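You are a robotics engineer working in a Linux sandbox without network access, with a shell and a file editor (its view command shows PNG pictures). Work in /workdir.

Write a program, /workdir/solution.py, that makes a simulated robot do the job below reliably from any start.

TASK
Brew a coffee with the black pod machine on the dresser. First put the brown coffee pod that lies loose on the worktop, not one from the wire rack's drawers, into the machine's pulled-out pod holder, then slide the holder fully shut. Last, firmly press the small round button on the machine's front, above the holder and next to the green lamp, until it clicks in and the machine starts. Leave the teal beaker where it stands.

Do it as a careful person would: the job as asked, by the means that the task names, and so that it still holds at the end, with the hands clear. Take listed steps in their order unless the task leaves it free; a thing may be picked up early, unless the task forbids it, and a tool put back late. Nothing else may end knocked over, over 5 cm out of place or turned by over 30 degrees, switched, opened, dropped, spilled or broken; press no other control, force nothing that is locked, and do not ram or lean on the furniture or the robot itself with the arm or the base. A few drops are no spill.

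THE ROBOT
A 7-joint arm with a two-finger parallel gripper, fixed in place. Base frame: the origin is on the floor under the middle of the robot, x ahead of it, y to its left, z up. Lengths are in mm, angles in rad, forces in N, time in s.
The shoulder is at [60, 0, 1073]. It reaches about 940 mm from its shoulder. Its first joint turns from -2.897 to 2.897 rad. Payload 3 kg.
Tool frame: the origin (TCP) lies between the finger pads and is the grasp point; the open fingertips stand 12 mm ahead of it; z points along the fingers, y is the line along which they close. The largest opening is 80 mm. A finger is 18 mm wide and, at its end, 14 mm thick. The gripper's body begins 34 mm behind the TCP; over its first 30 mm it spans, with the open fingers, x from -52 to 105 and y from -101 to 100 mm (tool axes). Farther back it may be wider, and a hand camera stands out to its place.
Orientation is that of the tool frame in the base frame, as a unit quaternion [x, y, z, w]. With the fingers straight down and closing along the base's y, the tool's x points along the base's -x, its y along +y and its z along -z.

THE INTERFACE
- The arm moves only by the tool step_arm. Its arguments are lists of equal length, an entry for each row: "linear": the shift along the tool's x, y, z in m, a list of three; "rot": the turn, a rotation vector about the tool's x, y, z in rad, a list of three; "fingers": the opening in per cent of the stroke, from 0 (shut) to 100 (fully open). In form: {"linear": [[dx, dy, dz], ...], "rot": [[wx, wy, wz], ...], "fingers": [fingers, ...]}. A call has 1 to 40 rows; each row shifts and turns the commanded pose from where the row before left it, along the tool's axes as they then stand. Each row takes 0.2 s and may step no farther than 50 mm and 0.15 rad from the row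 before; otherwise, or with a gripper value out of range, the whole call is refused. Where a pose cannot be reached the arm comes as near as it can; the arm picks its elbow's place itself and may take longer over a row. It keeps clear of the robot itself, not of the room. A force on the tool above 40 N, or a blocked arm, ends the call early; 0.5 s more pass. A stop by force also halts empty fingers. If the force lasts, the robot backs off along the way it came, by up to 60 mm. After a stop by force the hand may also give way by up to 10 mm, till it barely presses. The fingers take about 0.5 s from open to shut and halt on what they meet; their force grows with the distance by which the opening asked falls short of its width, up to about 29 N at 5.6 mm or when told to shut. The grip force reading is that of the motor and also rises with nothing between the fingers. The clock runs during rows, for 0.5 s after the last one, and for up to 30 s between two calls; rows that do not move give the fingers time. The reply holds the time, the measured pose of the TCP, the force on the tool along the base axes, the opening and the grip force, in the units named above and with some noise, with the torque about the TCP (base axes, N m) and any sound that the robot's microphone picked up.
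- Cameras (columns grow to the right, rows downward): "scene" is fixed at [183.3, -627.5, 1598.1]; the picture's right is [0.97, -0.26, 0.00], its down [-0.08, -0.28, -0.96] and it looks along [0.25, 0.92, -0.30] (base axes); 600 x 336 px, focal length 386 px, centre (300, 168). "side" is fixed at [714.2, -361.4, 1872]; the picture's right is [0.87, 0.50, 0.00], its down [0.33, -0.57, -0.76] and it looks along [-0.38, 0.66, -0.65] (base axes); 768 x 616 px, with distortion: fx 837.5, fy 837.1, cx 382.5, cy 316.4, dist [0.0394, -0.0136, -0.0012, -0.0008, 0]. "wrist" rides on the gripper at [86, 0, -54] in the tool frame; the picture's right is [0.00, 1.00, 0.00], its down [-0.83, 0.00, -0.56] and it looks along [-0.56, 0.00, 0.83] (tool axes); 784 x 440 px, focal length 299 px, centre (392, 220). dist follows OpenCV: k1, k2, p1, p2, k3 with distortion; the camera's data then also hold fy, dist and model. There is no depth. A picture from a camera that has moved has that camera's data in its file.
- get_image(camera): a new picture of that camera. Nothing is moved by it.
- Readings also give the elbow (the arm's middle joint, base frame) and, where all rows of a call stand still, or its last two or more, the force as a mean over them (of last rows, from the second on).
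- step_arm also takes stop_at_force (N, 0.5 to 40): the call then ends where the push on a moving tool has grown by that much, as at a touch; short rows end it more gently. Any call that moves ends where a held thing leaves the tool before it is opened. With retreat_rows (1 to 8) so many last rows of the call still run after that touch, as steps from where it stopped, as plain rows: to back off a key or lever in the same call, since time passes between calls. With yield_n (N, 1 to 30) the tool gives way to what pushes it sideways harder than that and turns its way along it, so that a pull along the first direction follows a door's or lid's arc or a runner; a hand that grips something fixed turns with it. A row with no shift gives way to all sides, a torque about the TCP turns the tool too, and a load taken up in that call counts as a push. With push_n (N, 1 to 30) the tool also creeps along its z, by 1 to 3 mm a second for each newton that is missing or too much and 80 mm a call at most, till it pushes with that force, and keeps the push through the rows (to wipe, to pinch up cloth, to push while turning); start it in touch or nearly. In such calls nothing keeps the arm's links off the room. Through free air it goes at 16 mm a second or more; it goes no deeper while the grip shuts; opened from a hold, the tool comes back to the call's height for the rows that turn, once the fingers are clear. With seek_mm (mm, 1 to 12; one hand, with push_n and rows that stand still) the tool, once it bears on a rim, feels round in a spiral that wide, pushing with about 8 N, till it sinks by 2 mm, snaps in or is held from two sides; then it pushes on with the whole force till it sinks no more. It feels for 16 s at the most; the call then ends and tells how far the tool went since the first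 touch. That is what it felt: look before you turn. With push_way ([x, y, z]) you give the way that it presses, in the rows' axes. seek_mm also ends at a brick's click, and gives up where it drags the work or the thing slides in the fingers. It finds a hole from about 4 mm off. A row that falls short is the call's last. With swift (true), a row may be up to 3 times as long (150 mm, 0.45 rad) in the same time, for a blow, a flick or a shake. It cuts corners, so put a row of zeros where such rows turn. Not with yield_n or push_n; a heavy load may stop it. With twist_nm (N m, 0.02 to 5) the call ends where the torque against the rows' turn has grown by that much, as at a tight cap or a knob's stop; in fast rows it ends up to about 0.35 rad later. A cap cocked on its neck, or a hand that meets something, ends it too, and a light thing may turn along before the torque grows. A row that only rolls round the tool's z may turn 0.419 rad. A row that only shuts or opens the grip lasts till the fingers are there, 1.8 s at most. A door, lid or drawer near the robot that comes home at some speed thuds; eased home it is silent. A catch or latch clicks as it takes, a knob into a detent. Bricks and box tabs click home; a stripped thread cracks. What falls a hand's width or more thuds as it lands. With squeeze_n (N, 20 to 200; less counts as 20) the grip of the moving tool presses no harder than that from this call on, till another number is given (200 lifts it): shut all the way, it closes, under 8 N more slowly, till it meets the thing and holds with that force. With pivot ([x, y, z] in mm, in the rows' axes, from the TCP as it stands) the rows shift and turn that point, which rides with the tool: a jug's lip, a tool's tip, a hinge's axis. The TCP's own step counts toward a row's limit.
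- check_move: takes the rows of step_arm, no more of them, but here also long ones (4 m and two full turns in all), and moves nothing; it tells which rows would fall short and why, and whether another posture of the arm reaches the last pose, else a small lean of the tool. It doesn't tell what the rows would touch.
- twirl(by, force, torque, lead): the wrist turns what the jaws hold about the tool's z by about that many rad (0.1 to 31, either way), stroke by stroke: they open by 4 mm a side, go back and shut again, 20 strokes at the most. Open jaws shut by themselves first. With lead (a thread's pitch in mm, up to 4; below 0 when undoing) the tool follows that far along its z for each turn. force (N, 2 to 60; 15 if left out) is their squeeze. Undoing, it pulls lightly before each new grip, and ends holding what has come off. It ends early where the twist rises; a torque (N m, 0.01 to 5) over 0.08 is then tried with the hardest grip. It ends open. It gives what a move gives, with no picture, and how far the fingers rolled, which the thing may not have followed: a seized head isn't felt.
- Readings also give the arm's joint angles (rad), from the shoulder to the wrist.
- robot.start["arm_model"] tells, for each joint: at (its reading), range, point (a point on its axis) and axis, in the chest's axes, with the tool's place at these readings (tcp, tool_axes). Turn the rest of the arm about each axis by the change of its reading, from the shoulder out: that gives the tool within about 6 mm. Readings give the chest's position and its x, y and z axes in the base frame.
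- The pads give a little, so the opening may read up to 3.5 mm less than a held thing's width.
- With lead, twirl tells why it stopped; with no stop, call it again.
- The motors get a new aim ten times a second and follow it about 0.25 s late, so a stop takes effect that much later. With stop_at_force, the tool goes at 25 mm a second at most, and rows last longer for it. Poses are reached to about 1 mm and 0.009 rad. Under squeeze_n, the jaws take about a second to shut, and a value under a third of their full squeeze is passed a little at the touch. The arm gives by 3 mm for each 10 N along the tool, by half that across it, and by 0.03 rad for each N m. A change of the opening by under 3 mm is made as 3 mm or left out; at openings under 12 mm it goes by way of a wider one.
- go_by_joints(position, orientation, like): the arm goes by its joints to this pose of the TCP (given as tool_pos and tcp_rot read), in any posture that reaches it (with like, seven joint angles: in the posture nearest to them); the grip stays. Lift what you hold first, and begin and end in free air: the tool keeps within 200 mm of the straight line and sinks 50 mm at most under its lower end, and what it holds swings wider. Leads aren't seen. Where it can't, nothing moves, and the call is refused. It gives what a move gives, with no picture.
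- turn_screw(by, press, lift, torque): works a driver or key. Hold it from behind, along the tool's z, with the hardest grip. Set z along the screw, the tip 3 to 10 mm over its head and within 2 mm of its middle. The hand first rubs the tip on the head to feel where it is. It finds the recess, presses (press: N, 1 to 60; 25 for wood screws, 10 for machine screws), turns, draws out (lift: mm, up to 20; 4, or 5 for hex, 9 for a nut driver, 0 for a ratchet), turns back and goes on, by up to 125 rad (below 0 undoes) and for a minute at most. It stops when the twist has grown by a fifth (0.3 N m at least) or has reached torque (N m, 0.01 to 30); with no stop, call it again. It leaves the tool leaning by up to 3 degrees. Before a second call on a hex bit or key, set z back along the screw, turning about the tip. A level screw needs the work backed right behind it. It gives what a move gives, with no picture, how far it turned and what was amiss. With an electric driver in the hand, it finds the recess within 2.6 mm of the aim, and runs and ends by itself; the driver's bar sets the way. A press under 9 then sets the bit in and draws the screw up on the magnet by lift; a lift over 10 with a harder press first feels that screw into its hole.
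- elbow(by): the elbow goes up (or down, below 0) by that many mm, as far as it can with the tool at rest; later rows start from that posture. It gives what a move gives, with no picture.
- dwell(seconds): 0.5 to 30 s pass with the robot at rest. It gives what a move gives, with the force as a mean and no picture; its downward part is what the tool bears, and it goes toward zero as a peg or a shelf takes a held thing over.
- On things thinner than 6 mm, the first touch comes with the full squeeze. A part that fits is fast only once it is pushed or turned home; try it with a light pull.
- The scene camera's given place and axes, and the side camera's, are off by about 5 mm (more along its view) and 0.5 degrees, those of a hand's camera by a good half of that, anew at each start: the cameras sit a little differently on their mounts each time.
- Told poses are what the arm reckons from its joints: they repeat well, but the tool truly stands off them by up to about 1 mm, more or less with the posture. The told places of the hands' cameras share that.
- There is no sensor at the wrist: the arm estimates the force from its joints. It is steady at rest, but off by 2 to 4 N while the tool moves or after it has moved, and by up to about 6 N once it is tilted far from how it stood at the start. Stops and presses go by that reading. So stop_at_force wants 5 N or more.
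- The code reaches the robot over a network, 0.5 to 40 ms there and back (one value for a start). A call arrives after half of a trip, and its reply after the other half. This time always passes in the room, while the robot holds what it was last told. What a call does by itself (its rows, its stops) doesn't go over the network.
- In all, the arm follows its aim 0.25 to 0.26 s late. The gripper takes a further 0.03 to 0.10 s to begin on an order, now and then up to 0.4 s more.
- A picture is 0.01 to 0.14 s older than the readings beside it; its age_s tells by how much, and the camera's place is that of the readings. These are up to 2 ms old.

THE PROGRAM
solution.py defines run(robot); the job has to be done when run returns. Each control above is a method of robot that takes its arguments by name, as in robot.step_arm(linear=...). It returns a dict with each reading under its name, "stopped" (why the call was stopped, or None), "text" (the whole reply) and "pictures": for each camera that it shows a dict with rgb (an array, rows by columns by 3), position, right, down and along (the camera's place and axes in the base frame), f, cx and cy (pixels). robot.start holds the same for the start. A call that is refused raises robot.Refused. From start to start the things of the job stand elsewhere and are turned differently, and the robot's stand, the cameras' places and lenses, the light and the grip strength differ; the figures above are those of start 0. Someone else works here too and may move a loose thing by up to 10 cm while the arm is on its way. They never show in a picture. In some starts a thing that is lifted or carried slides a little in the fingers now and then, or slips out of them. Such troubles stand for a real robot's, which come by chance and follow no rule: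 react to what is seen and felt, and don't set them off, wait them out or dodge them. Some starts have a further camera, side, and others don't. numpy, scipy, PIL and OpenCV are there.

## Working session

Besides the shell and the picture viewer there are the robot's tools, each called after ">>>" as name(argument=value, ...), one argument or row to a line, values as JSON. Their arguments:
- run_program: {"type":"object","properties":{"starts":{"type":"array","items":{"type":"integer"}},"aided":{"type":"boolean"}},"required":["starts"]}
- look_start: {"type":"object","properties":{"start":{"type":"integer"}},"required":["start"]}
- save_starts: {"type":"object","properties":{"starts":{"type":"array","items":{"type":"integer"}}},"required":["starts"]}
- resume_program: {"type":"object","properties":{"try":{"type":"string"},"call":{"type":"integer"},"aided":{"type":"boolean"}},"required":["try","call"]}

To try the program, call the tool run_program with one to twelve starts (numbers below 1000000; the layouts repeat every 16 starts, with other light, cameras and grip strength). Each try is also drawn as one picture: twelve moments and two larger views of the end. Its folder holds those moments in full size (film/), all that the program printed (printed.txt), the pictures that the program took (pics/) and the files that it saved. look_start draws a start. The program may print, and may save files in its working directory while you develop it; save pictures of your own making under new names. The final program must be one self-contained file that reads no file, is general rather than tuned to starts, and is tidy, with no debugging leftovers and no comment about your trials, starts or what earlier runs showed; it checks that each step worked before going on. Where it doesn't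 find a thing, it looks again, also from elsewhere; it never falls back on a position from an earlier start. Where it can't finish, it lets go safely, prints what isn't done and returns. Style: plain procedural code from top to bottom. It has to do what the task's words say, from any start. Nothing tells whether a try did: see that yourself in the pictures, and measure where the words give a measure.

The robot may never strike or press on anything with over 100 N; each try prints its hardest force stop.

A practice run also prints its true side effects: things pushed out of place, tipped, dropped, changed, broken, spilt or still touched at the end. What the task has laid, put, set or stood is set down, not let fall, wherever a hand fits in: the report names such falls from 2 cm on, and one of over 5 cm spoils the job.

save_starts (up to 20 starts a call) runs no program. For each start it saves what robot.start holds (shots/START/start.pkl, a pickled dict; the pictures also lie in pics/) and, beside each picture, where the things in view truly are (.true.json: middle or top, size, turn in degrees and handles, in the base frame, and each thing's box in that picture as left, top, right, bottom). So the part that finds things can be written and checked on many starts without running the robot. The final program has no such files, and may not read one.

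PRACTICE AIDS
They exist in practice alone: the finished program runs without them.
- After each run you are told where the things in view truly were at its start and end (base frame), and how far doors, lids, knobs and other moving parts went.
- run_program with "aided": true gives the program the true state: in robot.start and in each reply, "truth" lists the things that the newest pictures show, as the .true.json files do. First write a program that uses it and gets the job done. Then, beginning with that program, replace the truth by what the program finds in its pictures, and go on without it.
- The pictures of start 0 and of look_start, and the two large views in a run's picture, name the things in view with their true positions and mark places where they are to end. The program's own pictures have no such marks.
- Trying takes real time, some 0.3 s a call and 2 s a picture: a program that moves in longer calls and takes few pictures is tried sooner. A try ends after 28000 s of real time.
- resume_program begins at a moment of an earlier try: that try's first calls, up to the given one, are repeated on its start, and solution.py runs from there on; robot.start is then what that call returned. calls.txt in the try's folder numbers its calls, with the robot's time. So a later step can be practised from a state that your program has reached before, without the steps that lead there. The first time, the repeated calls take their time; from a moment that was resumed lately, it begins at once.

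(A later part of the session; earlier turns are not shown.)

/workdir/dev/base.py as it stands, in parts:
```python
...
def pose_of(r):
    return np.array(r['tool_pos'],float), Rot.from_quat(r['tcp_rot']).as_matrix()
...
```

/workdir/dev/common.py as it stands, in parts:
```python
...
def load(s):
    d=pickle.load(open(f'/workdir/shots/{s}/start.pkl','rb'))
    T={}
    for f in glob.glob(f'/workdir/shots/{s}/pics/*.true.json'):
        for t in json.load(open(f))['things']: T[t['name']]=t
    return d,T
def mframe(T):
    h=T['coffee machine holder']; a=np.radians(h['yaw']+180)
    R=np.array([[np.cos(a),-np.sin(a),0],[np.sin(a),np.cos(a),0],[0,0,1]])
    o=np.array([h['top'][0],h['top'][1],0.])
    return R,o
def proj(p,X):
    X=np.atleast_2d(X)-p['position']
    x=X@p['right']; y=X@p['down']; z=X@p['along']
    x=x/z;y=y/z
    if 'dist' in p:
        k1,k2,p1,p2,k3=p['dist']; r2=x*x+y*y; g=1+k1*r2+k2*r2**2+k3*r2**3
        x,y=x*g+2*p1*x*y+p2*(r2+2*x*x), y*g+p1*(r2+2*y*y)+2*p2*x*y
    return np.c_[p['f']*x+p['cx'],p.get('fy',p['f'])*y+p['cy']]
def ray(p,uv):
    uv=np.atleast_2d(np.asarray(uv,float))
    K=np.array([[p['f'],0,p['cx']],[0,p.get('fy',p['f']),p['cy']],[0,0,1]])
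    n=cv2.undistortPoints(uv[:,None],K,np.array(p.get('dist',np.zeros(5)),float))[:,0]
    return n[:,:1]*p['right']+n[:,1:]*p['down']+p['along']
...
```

```bash
cd /workdir && ls && ls dev runs && cat dev/base.py dev/common.py dev/aided1.py && cat solution.py
```

```text
c1.png
c2.png
c3.png
dev
m_scene.png
m_side.png
m_wrist.png
pics
runs
shots
solution.py
start0
dev:
aided1.py
base.py
common.py
v1.py

runs:
002_start4
003_start4
004_start12
004_start5
004_start6
005_start0
005_start1
005_start10
005_start11
005_start13
005_start14
005_start15
005_start2
005_start3
005_start7
005_start8
005_start9
import numpy as np, cv2, pickle
from scipy.spatial.transform import Rotation as Rot
np.set_printoptions(precision=2,suppress=True,linewidth=200)
def pose_of(r):
    return np.array(r['tool_pos'],float), Rot.from_quat(r['tcp_rot']).as_matrix()
def rz(a):
    return Rot.from_rotvec([0,0,a]).as_matrix()
def hand(yaw,tilt,roll=0):
    s,c=np.sin(tilt),np.cos(tilt)
    return rz(yaw)@np.array([[-c,0,s],[0,1,0],[-s,0,-c]])@rz(roll)
def rows_to(p,R,p1,R1,step=40,turn=0.12):
    w=Rot.from_matrix(R.T@R1).as_rotvec()
    n=int(max(1,np.ceil(np.linalg.norm(p1-p)/step),np.ceil(np.linalg.norm(w)/turn)))
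    lin=[];rot=[]
    for i in range(n):
        Ri=R@Rot.from_rotvec(w*i/n).as_matrix()
        lin.append((Ri.T@(p1-p)/n/1000).tolist()); rot.append((w/n).tolist())
    return lin,rot
class S: quiet=False
def move(robot,p1,R1,fing,step=40,turn=0.12,still=1,**kw):
    p,R=pose_of(S.r)
    lin,rot=rows_to(p,R,np.array(p1,float),R1,step,turn)
    lin+=[[0,0,0]]*still; rot+=[[0,0,0]]*still
    S.r=robot.step_arm(linear=lin,rot=rot,fingers=[fing]*len(lin),**kw)
    p,R=pose_of(S.r)
    if not S.quiet: print('move err',p-p1,Rot.from_matrix(R.T@R1).as_rotvec()*57.3,'stopped',S.r['stopped'],'F',S.r['contact_force'],'q',S.r['joint angles'],'w',S.r['width'],S.r['gripper_force'],'t',S.r['time'])
    return S.r
def truth(robot):
    T={t['name']:t for t in robot.start['truth']}
    h=T['coffee machine holder']; a=np.radians(h['yaw']+180)
    return T,a,np.array([h['top'][0],h['top'][1],0.])
import pickle,json,glob,numpy as np,cv2
np.set_printoptions(precision=2,suppress=True,linewidth=200)
def load(s):
    d=pickle.load(open(f'/workdir/shots/{s}/start.pkl','rb'))
    T={}
    for f in glob.glob(f'/workdir/shots/{s}/pics/*.true.json'):
        for t in json.load(open(f))['things']: T[t['name']]=t
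    return d,T
def mframe(T):
    h=T['coffee machine holder']; a=np.radians(h['yaw']+180)
    R=np.array([[np.cos(a),-np.sin(a),0],[np.sin(a),np.cos(a),0],[0,0,1]])
    o=np.array([h['top'][0],h['top'][1],0.])
    return R,o
def proj(p,X):
    X=np.atleast_2d(X)-p['position']
    x=X@p['right']; y=X@p['down']; z=X@p['along']
    x=x/z;y=y/z
    if 'dist' in p:
        k1,k2,p1,p2,k3=p['dist']; r2=x*x+y*y; g=1+k1*r2+k2*r2**2+k3*r2**3
        x,y=x*g+2*p1*x*y+p2*(r2+2*x*x), y*g+p1*(r2+2*y*y)+2*p2*x*y
    return np.c_[p['f']*x+p['cx'],p.get('fy',p['f'])*y+p['cy']]
def ray(p,uv):
    uv=np.atleast_2d(np.asarray(uv,float))
    K=np.array([[p['f'],0,p['cx']],[0,p.get('fy',p['f']),p['cy']],[0,0,1]])
    n=cv2.undistortPoints(uv[:,None],K,np.array(p.get('dist',np.zeros(5)),float))[:,0]
    return n[:,:1]*p['right']+n[:,1:]*p['down']+p['along']
def warp(p,o,e1,e2,r1,r2,sc=1.0):
    a=np.arange(r1[0],r1[1],1/sc); b=np.arange(r2[0],r2[1],1/sc)
    A,B=np.meshgrid(a,b)
    X=o+A.reshape(-1,1)*e1+B.reshape(-1,1)*e2
    uv=proj(p,X); z=(X-p['position'])@p['along']; uv[z<10]=-10
    uv=uv.reshape(A.shape+(2,)).astype(np.float32)
    return cv2.remap(p['rgb'],uv[...,0],uv[...,1],cv2.INTER_CUBIC)
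import numpy as np, cv2, pickle
from scipy.spatial.transform import Rotation as Rot
np.set_printoptions(precision=2,suppress=True,linewidth=200)
def pose_of(r):
    return np.array(r['tool_pos'],float), Rot.from_quat(r['tcp_rot']).as_matrix()
def rz(a):
    return Rot.from_rotvec([0,0,a]).as_matrix()
def hand(yaw,tilt,roll=0):
    s,c=np.sin(tilt),np.cos(tilt)
    return rz(yaw)@np.array([[-c,0,s],[0,1,0],[-s,0,-c]])@rz(roll)
def rows_to(p,R,p1,R1,step=40,turn=0.12):
    w=Rot.from_matrix(R.T@R1).as_rotvec()
    n=int(max(1,np.ceil(np.linalg.norm(p1-p)/step),np.ceil(np.linalg.norm(w)/turn)))
    lin=[];rot=[]
    for i in range(n):
        Ri=R@Rot.from_rotvec(w*i/n).as_matrix()
        lin.append((Ri.T@(p1-p)/n/1000).tolist()); rot.append((w/n).tolist())
    return lin,rot
class S: quiet=False
def move(robot,p1,R1,fing,step=40,turn=0.12,still=1,**kw):
    p,R=pose_of(S.r)
    lin,rot=rows_to(p,R,np.array(p1,float),R1,step,turn)
    lin+=[[0,0,0]]*still; rot+=[[0,0,0]]*still
    S.r=robot.step_arm(linear=lin,rot=rot,fingers=[fing]*len(lin),**kw)
    p,R=pose_of(S.r)
    if not S.quiet: print('move err',p-p1,Rot.from_matrix(R.T@R1).as_rotvec()*57.3,'stopped',S.r['stopped'],'F',S.r['contact_force'],'q',S.r['joint angles'],'w',S.r['width'],S.r['gripper_force'],'t',S.r['time'])
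    return S.r
def truth(robot):
    T={t['name']:t for t in robot.start['truth']}
    h=T['coffee machine holder']; a=np.radians(h['yaw']+180)
    return T,a,np.array([h['top'][0],h['top'][1],0.])
def run(robot):
    S.r=robot.start; S.quiet=True
    T,a,o=truth(robot); M=rz(a)
    out=[]
    def pic(tag,c='wrist'):
        g=robot.get_image(camera=c); out.append((tag,g['pictures'][c],g['truth'],dict(S.r,pictures=None)))
        return g
    def show(tag=''):
        r=S.r
        print(tag,'tcp',(np.array(r['tool_pos'])-o)@M,'F',np.array(r.get('mean force',r['contact_force']))@M,'w',r['width'],[l for l in r['text'].split('\n') if l.startswith(('heard','stopped','out of'))],[(t['name'][-6:],((np.array(t['centre'])-o)@M).round(0).tolist(),t.get('tilt'),t.get('now')) for t in r['truth'] if t['name'] in('pod holder','coffee button') or (t['name']=='coffee pod' and t['centre'][2] not in(939,1022))])
        return 'heard' in r['text']
    th=np.radians(25)
    move(robot,o+M@[-220,0,1400],hand(a,np.radians(30)),100); pic('far'); show('far')
    move(robot,o+M@[-130,60,1400],hand(a-0.25,np.radians(30)),100); pic('l'); show('l')
    move(robot,o+M@[-130,-60,1400],hand(a+0.25,np.radians(30)),100); pic('r'); show('r')
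    move(robot,o+M@[-70,0,1370],hand(a,np.radians(30)),100); g=pic('near'); show('near')
    pod=np.array(T['coffee pod']['centre'])
    yaw=np.arctan2(pod[1],pod[0]-60); yaw=a+np.clip((yaw-a+np.pi)%(2*np.pi)-np.pi,-0.9,0.9)
    H=hand(yaw,th)
    move(robot,o+M@[-150,280,1330],hand(a,np.radians(10)),100); pic('top'); show('top')
    for h in (130,60):
        move(robot,pod+[0,0,h],H,100); g=pic('hover%d'%h); show('hover')
        pods=[t for t in g['truth'] if t['name']=='coffee pod' and t['centre'][2]<930]
        if pods: pod=np.array(pods[0]['centre'])
    move(robot,pod+[0,0,60],H,100)
    move(robot,pod+[0,0,17],H,100,stop_at_force=8); pic('down'); show('down')
    S.r=robot.step_arm(linear=[[0,0,0]],rot=[[0,0,0]],fingers=[0]); show('shut')
    move(robot,pod+[0,0,60],H,0); pic('lift'); show('lift')
    H=hand(a,th)
    pm=(pod-o)@M
    move(robot,o+M@[-60,270,1345],H,0); show('up')
    move(robot,o+M@[-60,0,1345],H,0); pic('front'); show('front')
    move(robot,o+M@[-4,0,1340],H,0); pic('over'); show('over')
    move(robot,o+M@[-4,0,1312],H,0); show('low')
    move(robot,o+M@[-4,0,1298],H,0,step=1,stop_at_force=5); show('touch')
    S.r=robot.step_arm(linear=[[0,0,0]]*2,rot=[[0,0,0]]*2,fingers=[70]*2); show('open')
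    move(robot,o+M@[-4,0,1345],H,70); pic('in'); show('in')
    H=hand(a,np.radians(45))
    move(robot,o+M@[-105,0,1345],H,0); 
    move(robot,o+M@[-100,0,1275],H,0); show('pre')
    move(robot,o+M@[-50,0,1275],H,0,step=6,still=3); show('push')
    move(robot,o+M@[-10,0,1275],H,0,step=6,still=3); show('push')
    for x in np.arange(-8,8,1.5):
        move(robot,o+M@[x,0,1275],H,0,still=3)
        if show('push'): break
    move(robot,o+M@[-40,0,1290],H,0)
    move(robot,o+M@[-70,0,1370],hand(a,np.radians(30)),100); pic('shut'); show('shut')
    H=hand(a,np.radians(55))
    move(robot,o+M@[0,-30,1344],H,0); pic('prebtn'); show('prebtn')
    for x in np.arange(22,40,1.0):
        move(robot,o+M@[x,-30,1344],H,0,still=3)
        if show('btn'): break
    move(robot,o+M@[0,-30,1344],H,0); show('back')
    move(robot,o+M@[-70,0,1370],hand(a,np.radians(30)),100); pic('end'); show('end')
    S.r=robot.dwell(seconds=5); show(); pic('end2')
    pickle.dump(out,open('views.pkl','wb'))
import numpy as np, cv2, pickle
from scipy.spatial.transform import Rotation as Rot
np.set_printoptions(precision=2,suppress=True,linewidth=200)
def pose_of(r):
    return np.array(r['tool_pos'],float), Rot.from_quat(r['tcp_rot']).as_matrix()
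def rz(a):
    return Rot.from_rotvec([0,0,a]).as_matrix()
def hand(yaw,tilt,roll=0):
    s,c=np.sin(tilt),np.cos(tilt)
    return rz(yaw)@np.array([[-c,0,s],[0,1,0],[-s,0,-c]])@rz(roll)
def rows_to(p,R,p1,R1,step=40,turn=0.12):
    w=Rot.from_matrix(R.T@R1).as_rotvec()
    n=int(max(1,np.ceil(np.linalg.norm(p1-p)/step),np.ceil(np.linalg.norm(w)/turn)))
    lin=[];rot=[]
    for i in range(n):
        Ri=R@Rot.from_rotvec(w*i/n).as_matrix()
        lin.append((Ri.T@(p1-p)/n/1000).tolist()); rot.append((w/n).tolist())
    return lin,rot
class S: quiet=False
def move(robot,p1,R1,fing,step=40,turn=0.12,still=1,**kw):
    p,R=pose_of(S.r)
    lin,rot=rows_to(p,R,np.array(p1,float),R1,step,turn)
    lin+=[[0,0,0]]*still; rot+=[[0,0,0]]*still
    S.r=robot.step_arm(linear=lin,rot=rot,fingers=[fing]*len(lin),**kw)
    p,R=pose_of(S.r)
    if not S.quiet: print('move err',p-p1,Rot.from_matrix(R.T@R1).as_rotvec()*57.3,'stopped',S.r['stopped'],'F',S.r['contact_force'],'q',S.r['joint angles'],'w',S.r['width'],S.r['gripper_force'],'t',S.r['time'])
    return S.r
def truth(robot):
    T={t['name']:t for t in robot.start['truth']}
    h=T['coffee machine holder']; a=np.radians(h['yaw']+180)
    return T,a,np.array([h['top'][0],h['top'][1],0.])
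def run(robot):
    S.r=robot.start; S.quiet=True
    a=np.radians(45); o=np.array([570,245,0.]); M=rz(a)
    def show(tag=''):
        r=S.r
        print(tag,r['time'],'tcp',(np.array(r['tool_pos'])-o)@M,'w',r['width'],r['gripper_force'],[l[:60] for l in r['text'].split('\n') if l.startswith(('heard','stopped','out of'))],[(((np.array(t['centre'])-o)@M).round(0).tolist(),t.get('tilt')) for t in r['truth'] if (t['name']=='coffee pod' and abs(((np.array(t['centre'])-o)@M)[1])>100)])
    p,H=pose_of(S.r)
    show()
    for q in [(-107,476,985),(-30,380,990),(50,290,995),(50,290,1050),(50,290,1100),(50,290,1150),(50,290,1200),(50,290,1250),(50,290,1300),(20,280,1345),(-20,220,1345)]:
        move(robot,o+M@q,H,0,step=15); show()
        if S.r['width']<10: break
    for i in range(3):
        S.r=robot.dwell(seconds=0.5); show()
    robot.get_image(camera='wrist');robot.get_image(camera='scene')
```

View /workdir/start0/pics/000_wrist.png

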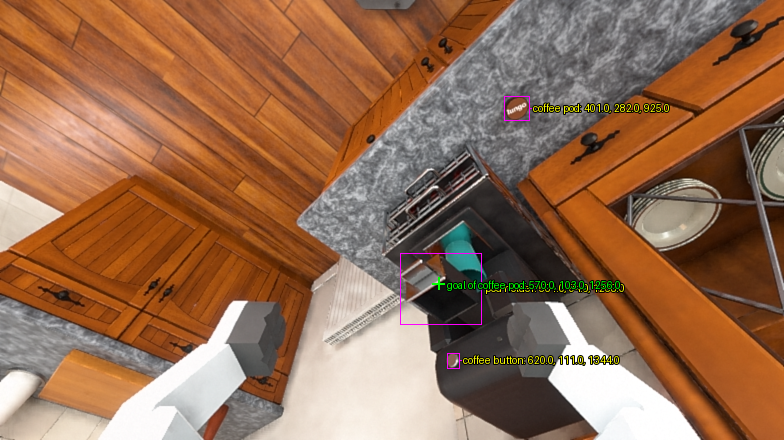

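View /workdir/start0/pics/000_scene.png

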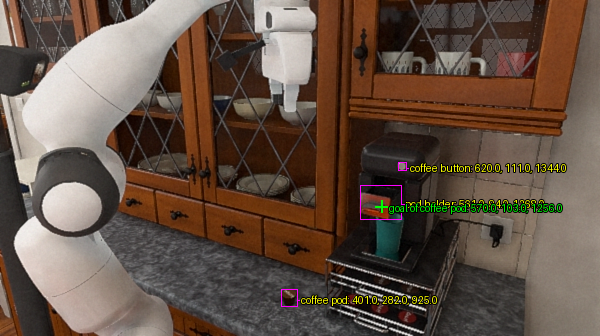

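>>> resume_program(
  try="005_start11",
  call=18,
  aided=true,
)

```text
start 11: the program ran to its end; ended at 33 s after 12 calls; force stops 0; side effects: coffee pod h7 on the floor; picture: runs/006_start11/film.png
truly, at the start (base frame, mm): coffee pod middle [158.0, 506.0, 925.0], turned -166.0 degrees; coffee machine holder top [570.0, 245.0, 1256.0], turned -135.0 degrees; pod holder middle [561.0, 236.0, 1268.0], slid to 85.0 (shut 0.0, open 85.0); coffee button middle [620.0, 253.0, 1344.0], slid to -0.0 (shut 0.0, open 3.0)
truly, at the end (base frame, mm): coffee pod middle [-396.0, 633.0, 19.0], turned -32.0 degrees; coffee machine holder top [570.0, 245.0, 1256.0], turned -135.0 degrees; pod holder middle [561.0, 236.0, 1268.0], slid to 85.0 (shut 0.0, open 85.0); coffee button middle [620.0, 253.0, 1344.0], slid to -0.0 (shut 0.0, open 3.0); saucer middle [541.0, 665.0, 1124.0], turned -37.0 degrees; saucer middle [541.0, 665.0, 1118.0], turned -39.0 degrees; saucer middle [541.0, 665.0, 1111.0], turned -40.0 degrees; tea light drawer middle [531.0, 641.0, 984.0], slid to -0.0 (shut 0.0, open 205.0); espresso beaker middle [629.0, 304.0, 1154.0], turned -135.0 degrees; bowl middle [512.0, 697.0, 1394.0], turned -43.0 degrees; pod coffee machine middle [707.0, 382.0, 1235.0], turned -45.0 degrees; coffee pod middle [559.0, 332.0, 939.0], turned -135.0 degrees; coffee pod middle [608.0, 283.0, 1022.0], turned -135.0 degrees; wire pod rack middle [707.0, 382.0, 1000.0], turned -45.0 degrees; cake plate middle [407.0, 835.0, 1122.0], turned -38.0 degrees; cake plate middle [407.0, 835.0, 1116.0], turned -39.0 degrees
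truly, parts that move: pod holder slides from 0 (shut) to 85 (open) mm: 85 at the start, 85 to 85 on the way, 85 at the end; coffee button slides from 0 (shut) to 3 (open) mm: -0 at the start, -0 to -0 on the way, -0 at the end; upper pod drawer slides from 0 (shut) to 200 (open) mm: 0 at the start, 0 to 0 on the way, 0 at the end; battery drawer slides from 0 (shut) to 394 (open) mm: 0 at the start, 0 to 0 on the way, 0 at the end; clothes peg drawer slides from 0 (shut) to 205 (open) mm: 0 at the start, 0 to 0 on the way, 0 at the end; tea light drawer slides from 0 (shut) to 205 (open) mm: 0 at the start, 0 to 0 on the way, -0 at the end; lower pod drawer slides from 0 (shut) to 200 (open) mm: 0 at the start, 0 to 0 on the way, 0 at the end
 18.1 tcp [-106.56  475.53  942.2 ] w 44.5 32.1 [] [([-107.0, 474.0, 925.0], 0)]
 19.4 tcp [-107.62  476.02  984.9 ] w 44.5 32.1 [] [([-107.0, 475.0, 967.0], 0)]
 22.0 tcp [-30.33 379.08 990.7 ] w 44.5 31.8 [] [([-30.0, 378.0, 974.0], 0)]
 24.5 tcp [ 49.92 289.91 994.5 ] w 44.5 32.1 [] [([50.0, 289.0, 977.0], 0)]
 26.0 tcp [  50.77  290.62 1050.9 ] w 44.5 31.9 [] [([51.0, 290.0, 1034.0], 0)]
 27.5 tcp [  49.14  289.56 1099.2 ] w 44.5 32.0 [] [([48.0, 288.0, 1082.0], 0)]
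 29.0 tcp [  50.84  290.27 1149.8 ] w 44.5 32.4 [] [([51.0, 290.0, 1133.0], 0)]
 30.2 tcp [  49.78  290.62 1195.7 ] w 0.0 25.0 ['heard: thud', 'stopped in row 4: the held thing left the tool; the commande'] [([75.0, 399.0, 937.0], 136)]
 31.2 tcp [  49.71  290.55 1195.2 ] w 0.0 25.6 ['heard: thud'] [([-332.0, 528.0, 90.0], 85)]
 32.2 tcp [  49.71  290.55 1195.2 ] w 0.0 25.1 ['heard: thud'] [([-313.0, 1033.0, 22.0], 70)]
 33.3 tcp [  49.71  290.55 1195.2 ] w 0.0 24.9 [] [([-400.0, 942.0, 19.0], 75)]
```

```bash
cd /workdir && cat > dev/mont.py <<'E'
import pickle,glob,sys,numpy as np,cv2
def views(s):
    f=sorted(glob.glob(f'/workdir/runs/00[45]_start{s}/views.pkl'))
    return pickle.load(open(f[0],'rb')) if f else []
def grid(ims,n):
    while len(ims)%n: ims.append(np.zeros_like(ims[0]))
    return np.vstack([np.hstack(ims[i:i+n]) for i in range(0,len(ims),n)])
def save(name,im): cv2.imwrite('/workdir/'+name,np.ascontiguousarray(im[...,::-1]))
if __name__=='__main__':
    s=int(sys.argv[1]); tags=sys.argv[2].split(',')
    V={t:p for t,p,_,_ in views(s)}
    save('c1.png',grid([V[t]['rgb'][::-1,::-1] for t in tags],2))
E
python dev/mont.py 0 far,l,near,top,hover130,hover60
```

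```text
(no output)
```

View /workdir/c1.png

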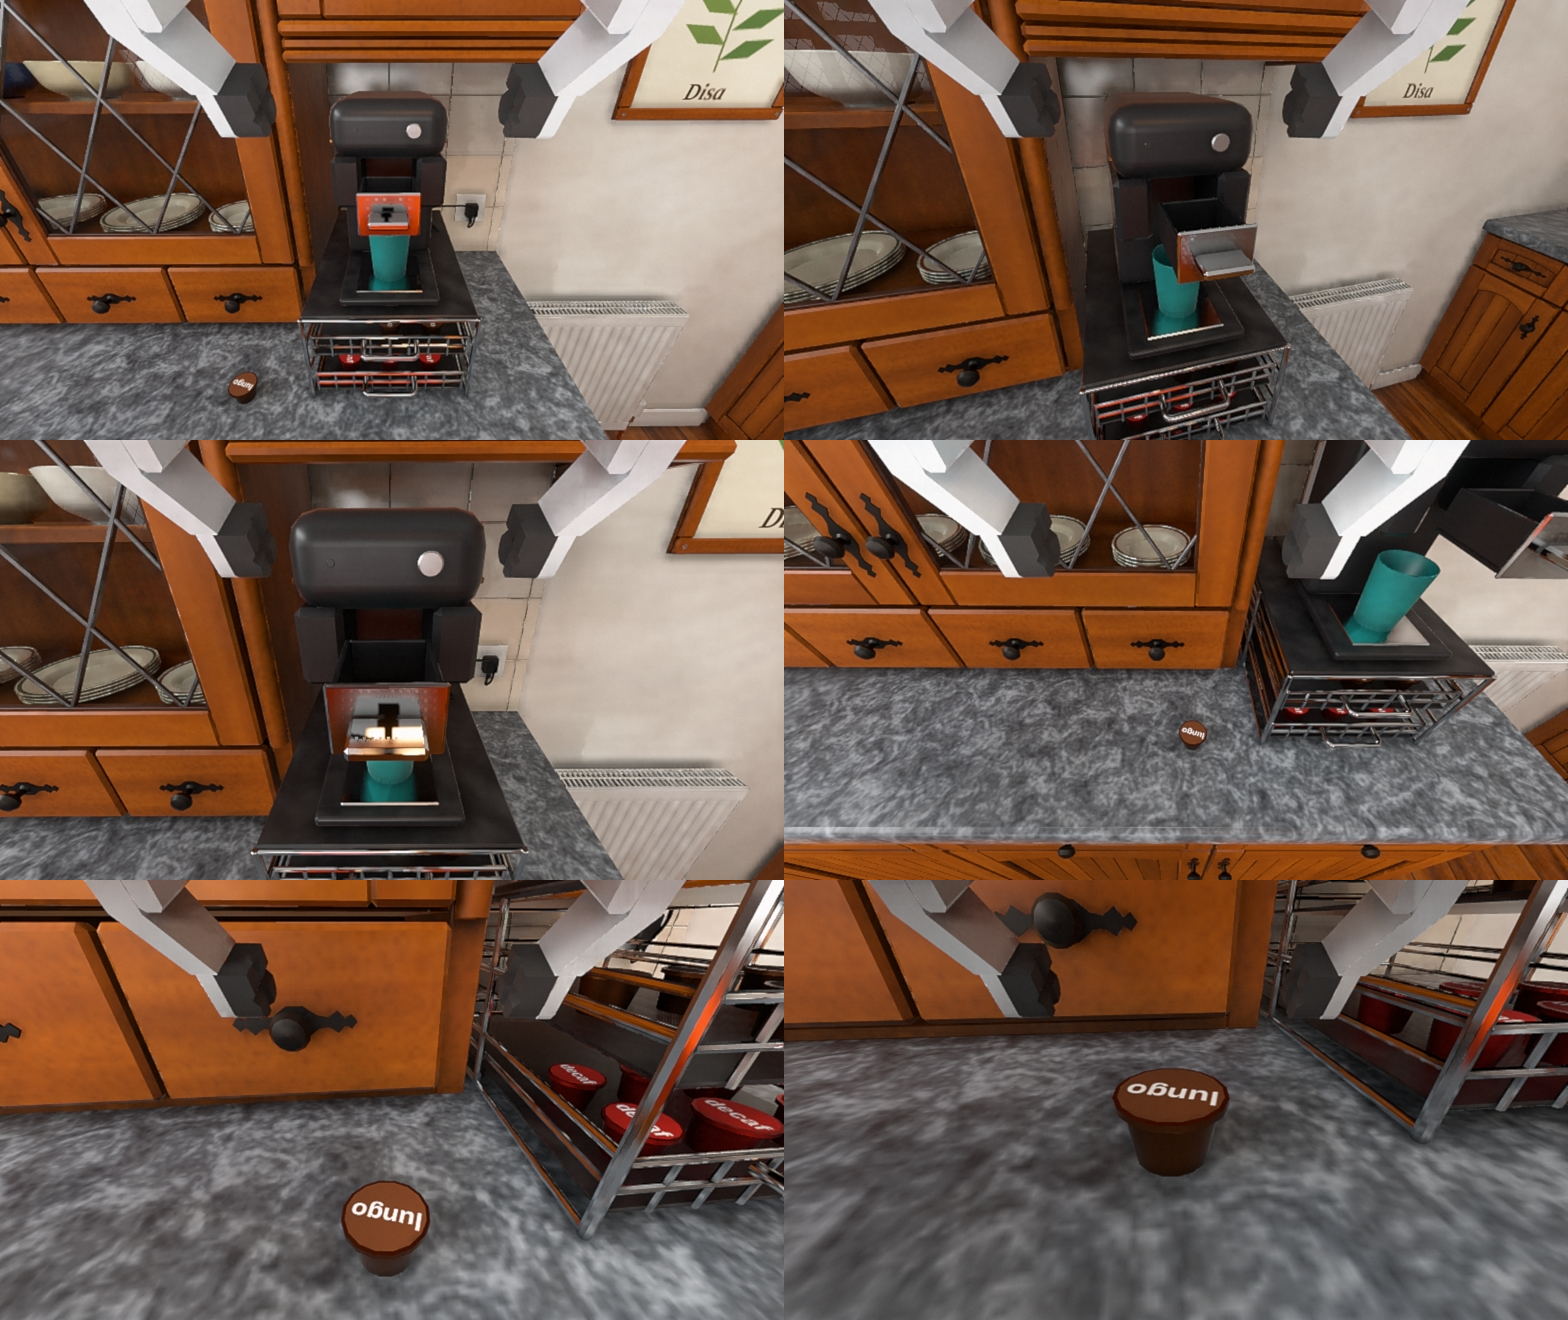

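```bash
cd /workdir && cat > dev/t1.py <<'E'
import sys; sys.path.insert(0,'/workdir/dev')
from common import *; from mont import *
def blob(p,X,r):
    uv=proj(p,X)[0]; z=(X-p['position'])@p['along']; R=r*p['f']/z
    g=p['rgb'].astype(float).mean(2)
    yy,xx=np.mgrid[:g.shape[0],:g.shape[1]]
    m=(xx-uv[0])**2+(yy-uv[1])**2<(2.2*R)**2
    lo,hi=np.percentile(g[m],[40,92])
    w=(g>(lo+hi)/2)&m
    n,l,st,c=cv2.connectedComponentsWithStats(w.astype(np.uint8))
    k=1+np.argmax(st[1:,4]); return c[k],uv,lo,hi
def tri(ps,uvs):
    A=np.zeros((3,3));b=np.zeros(3)
    for p,uv in zip(ps,uvs):
        d=ray(p,uv)[0];d/=np.linalg.norm(d);P=np.eye(3)-np.outer(d,d);A+=P;b+=P@p['position']
    return np.linalg.solve(A,b)
ims=[]
for s in range(16):
    V=views(s)
    if not V: continue
    d,T=load(s); R,o=mframe(T)
    V={t:p for t,p,_,_ in V}
    B=o+R@[39,-30,1344]
    ps=[V[t] for t in('far','l','r','near') if t in V]
    res=[blob(p,B,9) for p in ps]
    X=tri(ps,[r[0] for r in res])
    print(s,(X-B)@R,[ (r[0]-r[1]).round(1).tolist() for r in res],[(int(r[2]),int(r[3])) for r in res])
    ims.append(V['far']['rgb'][280:400,200:584])
save('c1.png',grid(ims,4))
E
python dev/t1.py
```

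```text
0 [ 2.61  2.55 -1.  ] [[2.2, -0.3], [3.8, -0.5], [2.4, -0.5], [4.1, -1.2]] [(60, 188), (36, 106), (56, 182), (50, 179)]
1 [1.66 1.54 1.79] [[1.5, 2.0], [2.2, 2.6], [1.4, 2.2], [2.0, 2.5]] [(49, 144), (36, 102), (42, 142), (36, 122)]
2 [ 4.    2.89 -2.17] [[3.1, -1.3], [4.8, -1.8], [2.3, -1.1], [4.2, -2.6]] [(77, 228), (51, 143), (73, 225), (57, 193)]
3 [1.32 0.32 3.16] [[0.0, 3.1], [0.6, 3.6], [0.1, 3.8], [0.8, 4.9]] [(47, 147), (36, 99), (50, 164), (45, 141)]
5 [-0.06 -0.9  -1.12] [[-0.8, -1.5], [-0.9, -0.8], [-1.0, -1.5], [-1.0, -1.0]] [(62, 193), (40, 125), (59, 191), (48, 169)]
6 [ 2.59  1.4  -2.81] [[1.3, -2.2], [2.6, -2.2], [1.0, -2.7], [3.2, -3.4]] [(66, 198), (41, 123), (66, 206), (53, 179)]
7 [0.5  4.56 0.84] [[3.9, 0.8], [4.8, 1.2], [4.9, 0.7], [6.4, 1.8]] [(64, 194), (43, 126), (63, 203), (53, 191)]
8 [ 2.2  -0.96  0.05] [[-0.9, 0.2], [0.1, 0.9], [-1.4, 0.3], [-1.0, 0.7]] [(50, 150), (38, 107), (46, 147), (39, 134)]
9 [ 1.74  1.61 -4.63] [[1.7, -4.2], [2.6, -4.4], [1.4, -4.7], [3.0, -5.9]] [(54, 151), (38, 103), (55, 172), (47, 154)]
10 [ 1.79  0.37 -0.21] [[0.5, -0.4], [1.1, 0.4], [0.1, 0.1], [0.8, 0.4]] [(55, 161), (44, 114), (57, 185), (40, 134)]
11 [ 0.49  0.52 -0.79] [[0.5, -0.9], [0.6, -0.7], [0.4, -0.5], [1.0, -1.0]] [(59, 182), (40, 114), (50, 163), (44, 152)]
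12 [ 2.15 -0.86  2.3 ] [[-0.8, 2.5], [-0.4, 3.4], [-1.6, 2.5], [-0.3, 3.6]] [(62, 189), (41, 118), (57, 183), (45, 151)]
13 [-1.07 -0.08 -1.89] [[-0.1, -2.3], [-0.4, -2.7], [0.1, -2.1], [-0.0, -1.9]] [(76, 228), (51, 143), (67, 209), (56, 188)]
14 [ 0.26 -0.17 -1.3 ] [[-0.6, -1.1], [0.1, -1.2], [-0.1, -1.5], [0.7, -1.9]] [(62, 182), (47, 140), (59, 183), (50, 164)]
15 [-0.34 -0.26  5.09] [[-0.3, 5.2], [-0.4, 5.4], [-0.1, 4.9], [-1.9, 7.7]] [(50, 150), (41, 116), (53, 178), (40, 134)]
```

View /workdir/c1.png

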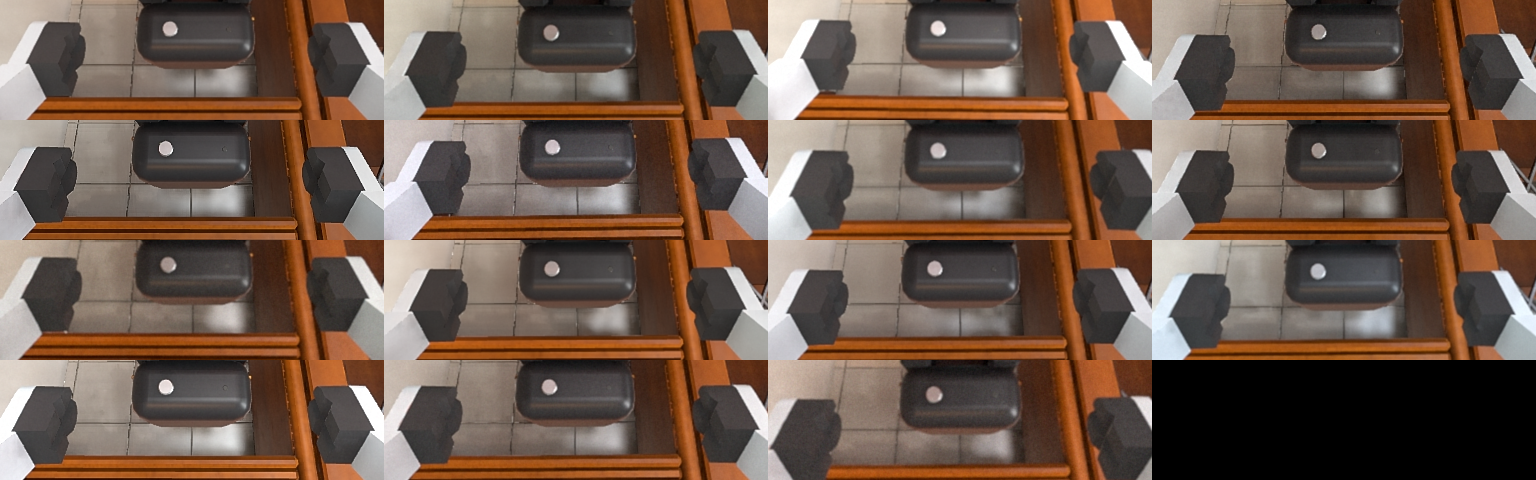

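```bash
cd /workdir && cat > dev/t2.py <<'E'
import sys; sys.path.insert(0,'/workdir/dev')
from common import *; from mont import *
ims=[]
for s,tag in((11,'far'),(11,'hover60'),(5,'top'),(15,'near')):
    V={t:p for t,p,_,_ in views(s)}
    im=V[tag]['rgb']
    a=np.hstack([im[285:440,140:300],im[285:440,484:644]])
    a=cv2.resize(a,None,fx=2.4,fy=2.4,interpolation=cv2.INTER_CUBIC)
    ims.append(a)
save('c1.png',grid(ims,2))
print(V['near'].keys(), {k:v for k,v in V['near'].items() if k!='rgb'})
E
python dev/t2.py
```

```text
dict_keys(['position', 'right', 'down', 'along', 'f', 'cx', 'cy', 'age_s', 'rgb']) {'position': array([ 555.9,  -30. , 1372.6]), 'right': array([ 0.,  1., -0.]), 'down': array([ 0.44, -0.  ,  0.9 ]), 'along': array([ 0.9 , -0.  , -0.44]), 'f': 299.0, 'cx': 392.0, 'cy': 220.0, 'age_s': 0.106}
```

View /workdir/c1.png

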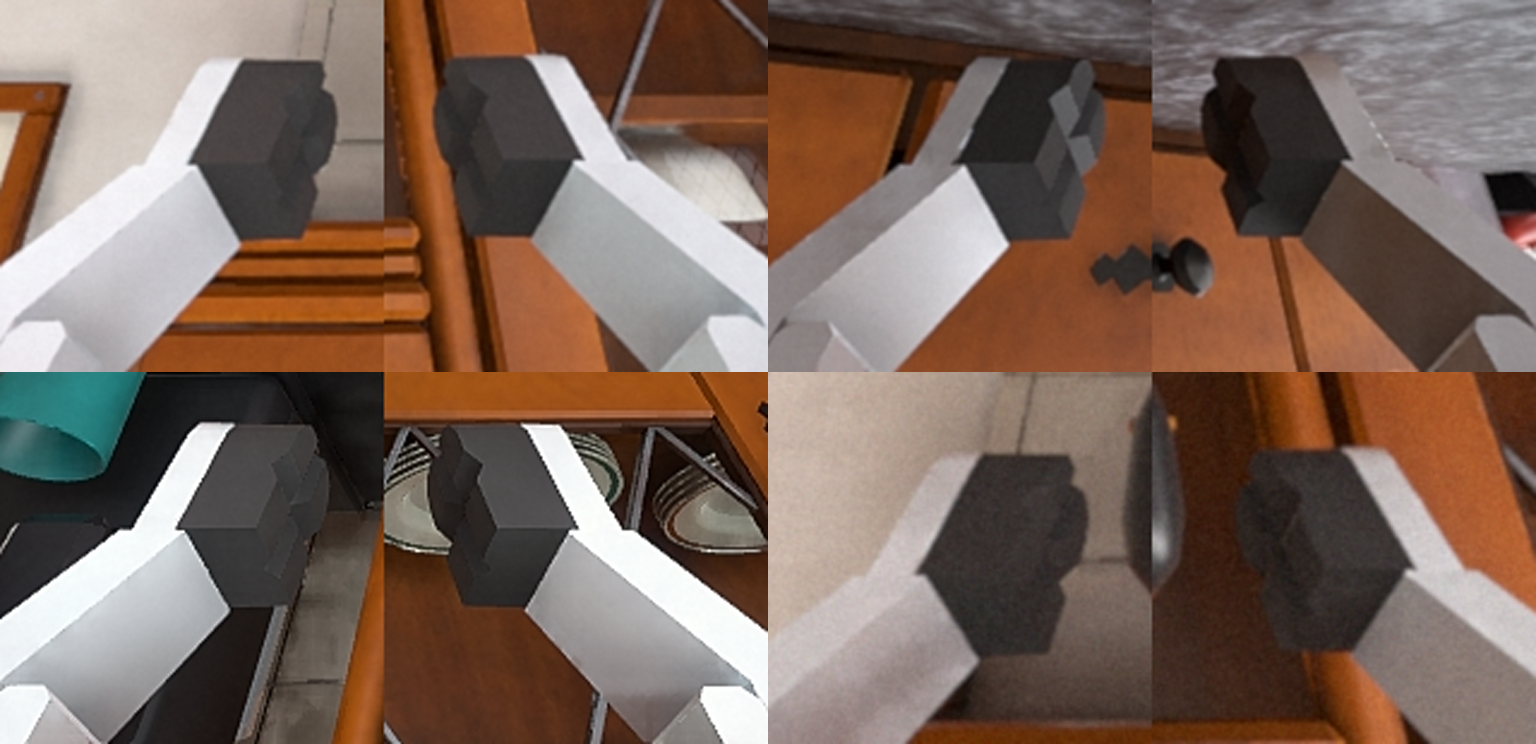

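```bash
cd /workdir && cat > dev/vis.py <<'E'
import numpy as np, cv2, itertools
from scipy.spatial.transform import Rotation
from scipy.ndimage import map_coordinates

def project(view, points):
    d = np.asarray(points, float) - view['position']
    depth = np.maximum(d @ view['along'], 1.0)
    x, y = d @ view['right'] / depth, d @ view['down'] / depth
    return np.stack([view['f'] * x + view['cx'], view['f'] * y + view['cy']], -1)

def sample(image, uv):
    return map_coordinates(image, [uv[..., 1], uv[..., 0]], order=1, mode='nearest')

def polyline(corners, step=2.0):
    """Points along the corners, each paired with one a little further along."""
    corners = np.array(corners, float)
    out = []
    for a, b in zip(corners[:-1], corners[1:]):
        length = np.linalg.norm(b - a)
        n = max(1, int(round(length / step)))
        at = a + np.outer((np.arange(n) + 0.5) / n, b - a)
        out.append(np.stack([at, at + (b - a) / length], 1))
    return np.concatenate(out)

def shade(view, blur):
    grey = np.log(view['rgb'].astype(np.float32).mean(2) + 10)
    return cv2.GaussianBlur(grey, (0, 0), blur)

def contrast(view, image, edges, reach):
    uv = project(view, edges)
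    at, along = uv[..., 0, :], uv[..., 1, :] - uv[..., 0, :]
    across = reach * along[..., ::-1] * [-1, 1] / (np.linalg.norm(along, axis=-1, keepdims=True) + 1e-9)
    return sample(image, at + across) - sample(image, at - across)

def climb(score, start, steps, rounds=5):
    best, steps = np.array(start, float), np.array(steps, float)
    moves = np.array(list(itertools.product((0, -1, 1), repeat=len(best))))
    for _ in range(rounds):
        for _ in range(20):
            trials = best + moves * steps
            scores = score(trials)
            k = np.argmax(scores)
            best = trials[k]
            if k == 0: break
        steps = steps / 2
    return best, scores[k]
E
cat > dev/t3.py <<'E'
import sys; sys.path.insert(0,'/workdir/dev')
from common import *; from mont import *; from vis import *
from base import pose_of
import time
def calib(view,p,R,width,geo=(9.4,8.0,-5.7,8.9)):
    a,t,c,b=geo
    y=width/2+t
    E=np.concatenate([polyline([[a,-y,b-1],[a,-y,c],[-a+1,-y,c]],1),polyline([[-a+1,y,c],[a,y,c],[a,y,b-1]],1)])
    best=np.zeros(3)
    for blur in (3,1):
        im=shade(view,blur)
        f=lambda d: np.tanh(contrast(view,im,p+(E-d[:,None,None])@R.T,blur*1.3)).mean(-1)
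        if blur==3:
            g=np.array(list(itertools.product(np.arange(-8,8.1,1.6),repeat=3)))
            best=g[np.argmax(f(g))]
        best,sc=climb(f,best,[blur/3]*3,3)
    return best,sc
if __name__=='__main__':
  for s in range(16):
    d,T=load(s)
    p,R=pose_of(d)
    t=time.time()
    out=[calib(d['pictures']['wrist'],p,R,d['width'])]
    for tag,v,_,r in views(s):
        if tag in('far','l','r','near','top'):
            p,R=pose_of(r); out.append(calib(v,p,R,r['width']))
    print(s,' '.join('%s %.2f'%(b.round(1),c) for b,c in out),round(time.time()-t,2))
E
python dev/t3.py
```

```text
0 [-1.9 -1.  -3.3] 0.51 [-2.7 -1.5 -2.6] 0.65 [-2.6 -1.2 -2.7] 0.66 [-2.5 -1.8 -2.9] 0.65 [-2.9 -1.4 -2.9] 0.66 [-2.3 -1.5 -3.1] 0.63 0.34
1 [-0.2 -1.4  0.1] 0.60 [-1.3 -1.4 -0.5] 0.68 [-1.  -1.4 -0.3] 0.65 [-0.8 -1.3 -0.2] 0.67 [-0.8 -1.4 -0.4] 0.67 [-0.8 -1.1 -0.2] 0.64 0.29
2 [ 1.9 -1.1 -6.8] 0.54 [ 1.6 -1.2 -6.6] 0.59 [ 1.3 -1.2 -6.9] 0.61 [ 1.9 -0.7 -7.2] 0.61 [ 1.5 -0.8 -6.9] 0.61 [ 2.2 -0.9 -7.2] 0.61 0.29
3 [ 0.8 -1.   0.5] 0.59 [ 0.3 -0.9  0.2] 0.68 [ 0.2 -0.8  0.2] 0.68 [ 0.2 -0.8  0.2] 0.69 [ 0.5 -0.6  0.6] 0.68 [ 0.8 -0.8  0.6] 0.65 0.29
4 [-3.3 -1.  -0.2] 0.53 0.05
5 [-1.3  0.7 -1.2] 0.65 [-2.6  0.7 -1.1] 0.70 [-2.4  0.7 -1. ] 0.70 [-1.8  0.7 -1.5] 0.69 [-2.1  0.7 -0.8] 0.71 [-1.7  0.6 -1.3] 0.70 0.29
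6 [ 0.3 -0.9 -5.6] 0.56 [-0.9 -1.1 -5.6] 0.63 [-0.6 -1.4 -5.7] 0.62 [-0.4 -1.  -5.9] 0.62 [-0.5 -1.4 -5.5] 0.62 [-0.2 -1.4 -5.5] 0.62 0.29
7 [-4.6 -4.6  2.5] 0.51 [-5.1 -4.2  2.7] 0.61 [-5.1 -4.3  2.9] 0.62 [-5.1 -4.1  2.4] 0.61 [-5.1 -4.2  2.7] 0.61 [-5.  -4.1  2.3] 0.60 0.29
8 [ 3.3  0.2 -3.3] 0.59 [ 2.4  0.7 -3.5] 0.69 [ 2.1  0.4 -3.5] 0.68 [ 2.1  0.6 -3.9] 0.70 [ 2.2  0.7 -3.7] 0.69 [ 2.7  0.7 -3.8] 0.68 0.3
9 [-3.3 -1.4 -3.2] 0.59 [-4.2 -1.1 -3.5] 0.65 [-3.9 -1.3 -3.4] 0.63 [-3.9 -1.1 -3.6] 0.64 [-4.4 -1.4 -3.5] 0.65 [-4.  -1.1 -3.6] 0.63 0.31
10 [ 0.9 -0.2 -2.9] 0.55 [ 0.8 -0.3 -2.5] 0.67 [ 0.7 -0.1 -2.6] 0.65 [ 0.7 -0.4 -2.9] 0.67 [ 0.4 -0.2 -3. ] 0.66 [ 0.9 -0.5 -3.2] 0.63 0.33
11 [-0.4  0.2 -1. ] 0.51 [-1.4  0.2 -0.8] 0.65 [-1.1  0.4 -1.1] 0.63 [-1.3 -0.2 -0.7] 0.65 [-1.1  0.2 -0.9] 0.66 [-0.7  0.2 -1.2] 0.63 0.32
12 [ 1.7  0.7 -1.1] 0.50 [ 1.1  1.1 -1.2] 0.59 [ 0.8  0.9 -0.9] 0.59 [ 0.9  1.3 -1. ] 0.60 [ 0.8  0.8 -0.9] 0.60 [ 1.5  1.2 -0.9] 0.56 0.35
13 [-3.7 -0.8  0.3] 0.59 [-4.8 -0.4  0.7] 0.66 [-5.  -0.   0.5] 0.68 [-4.8 -0.4  0.9] 0.68 [-4.8 -0.5  0.7] 0.68 [-4.8 -0.4  0.3] 0.65 0.34
14 [-3.  -0.3 -0. ] 0.59 [-4.1 -0.7  0.2] 0.65 [-4.1 -1.3  0.1] 0.66 [-4.6 -0.9 -0.2] 0.65 [-4.7 -0.9  0.2] 0.66 [-3.8 -1.1 -0.3] 0.64 0.35
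15 [-4.9 -0.9  6.1] 0.48 [-5.6 -0.9  6.2] 0.60 [-5.7 -1.4  6.1] 0.59 [-5.6 -0.8  6.3] 0.61 [-5.6 -1.2  6.1] 0.60 [-5.1 -1.3  6.2] 0.54 0.33
```

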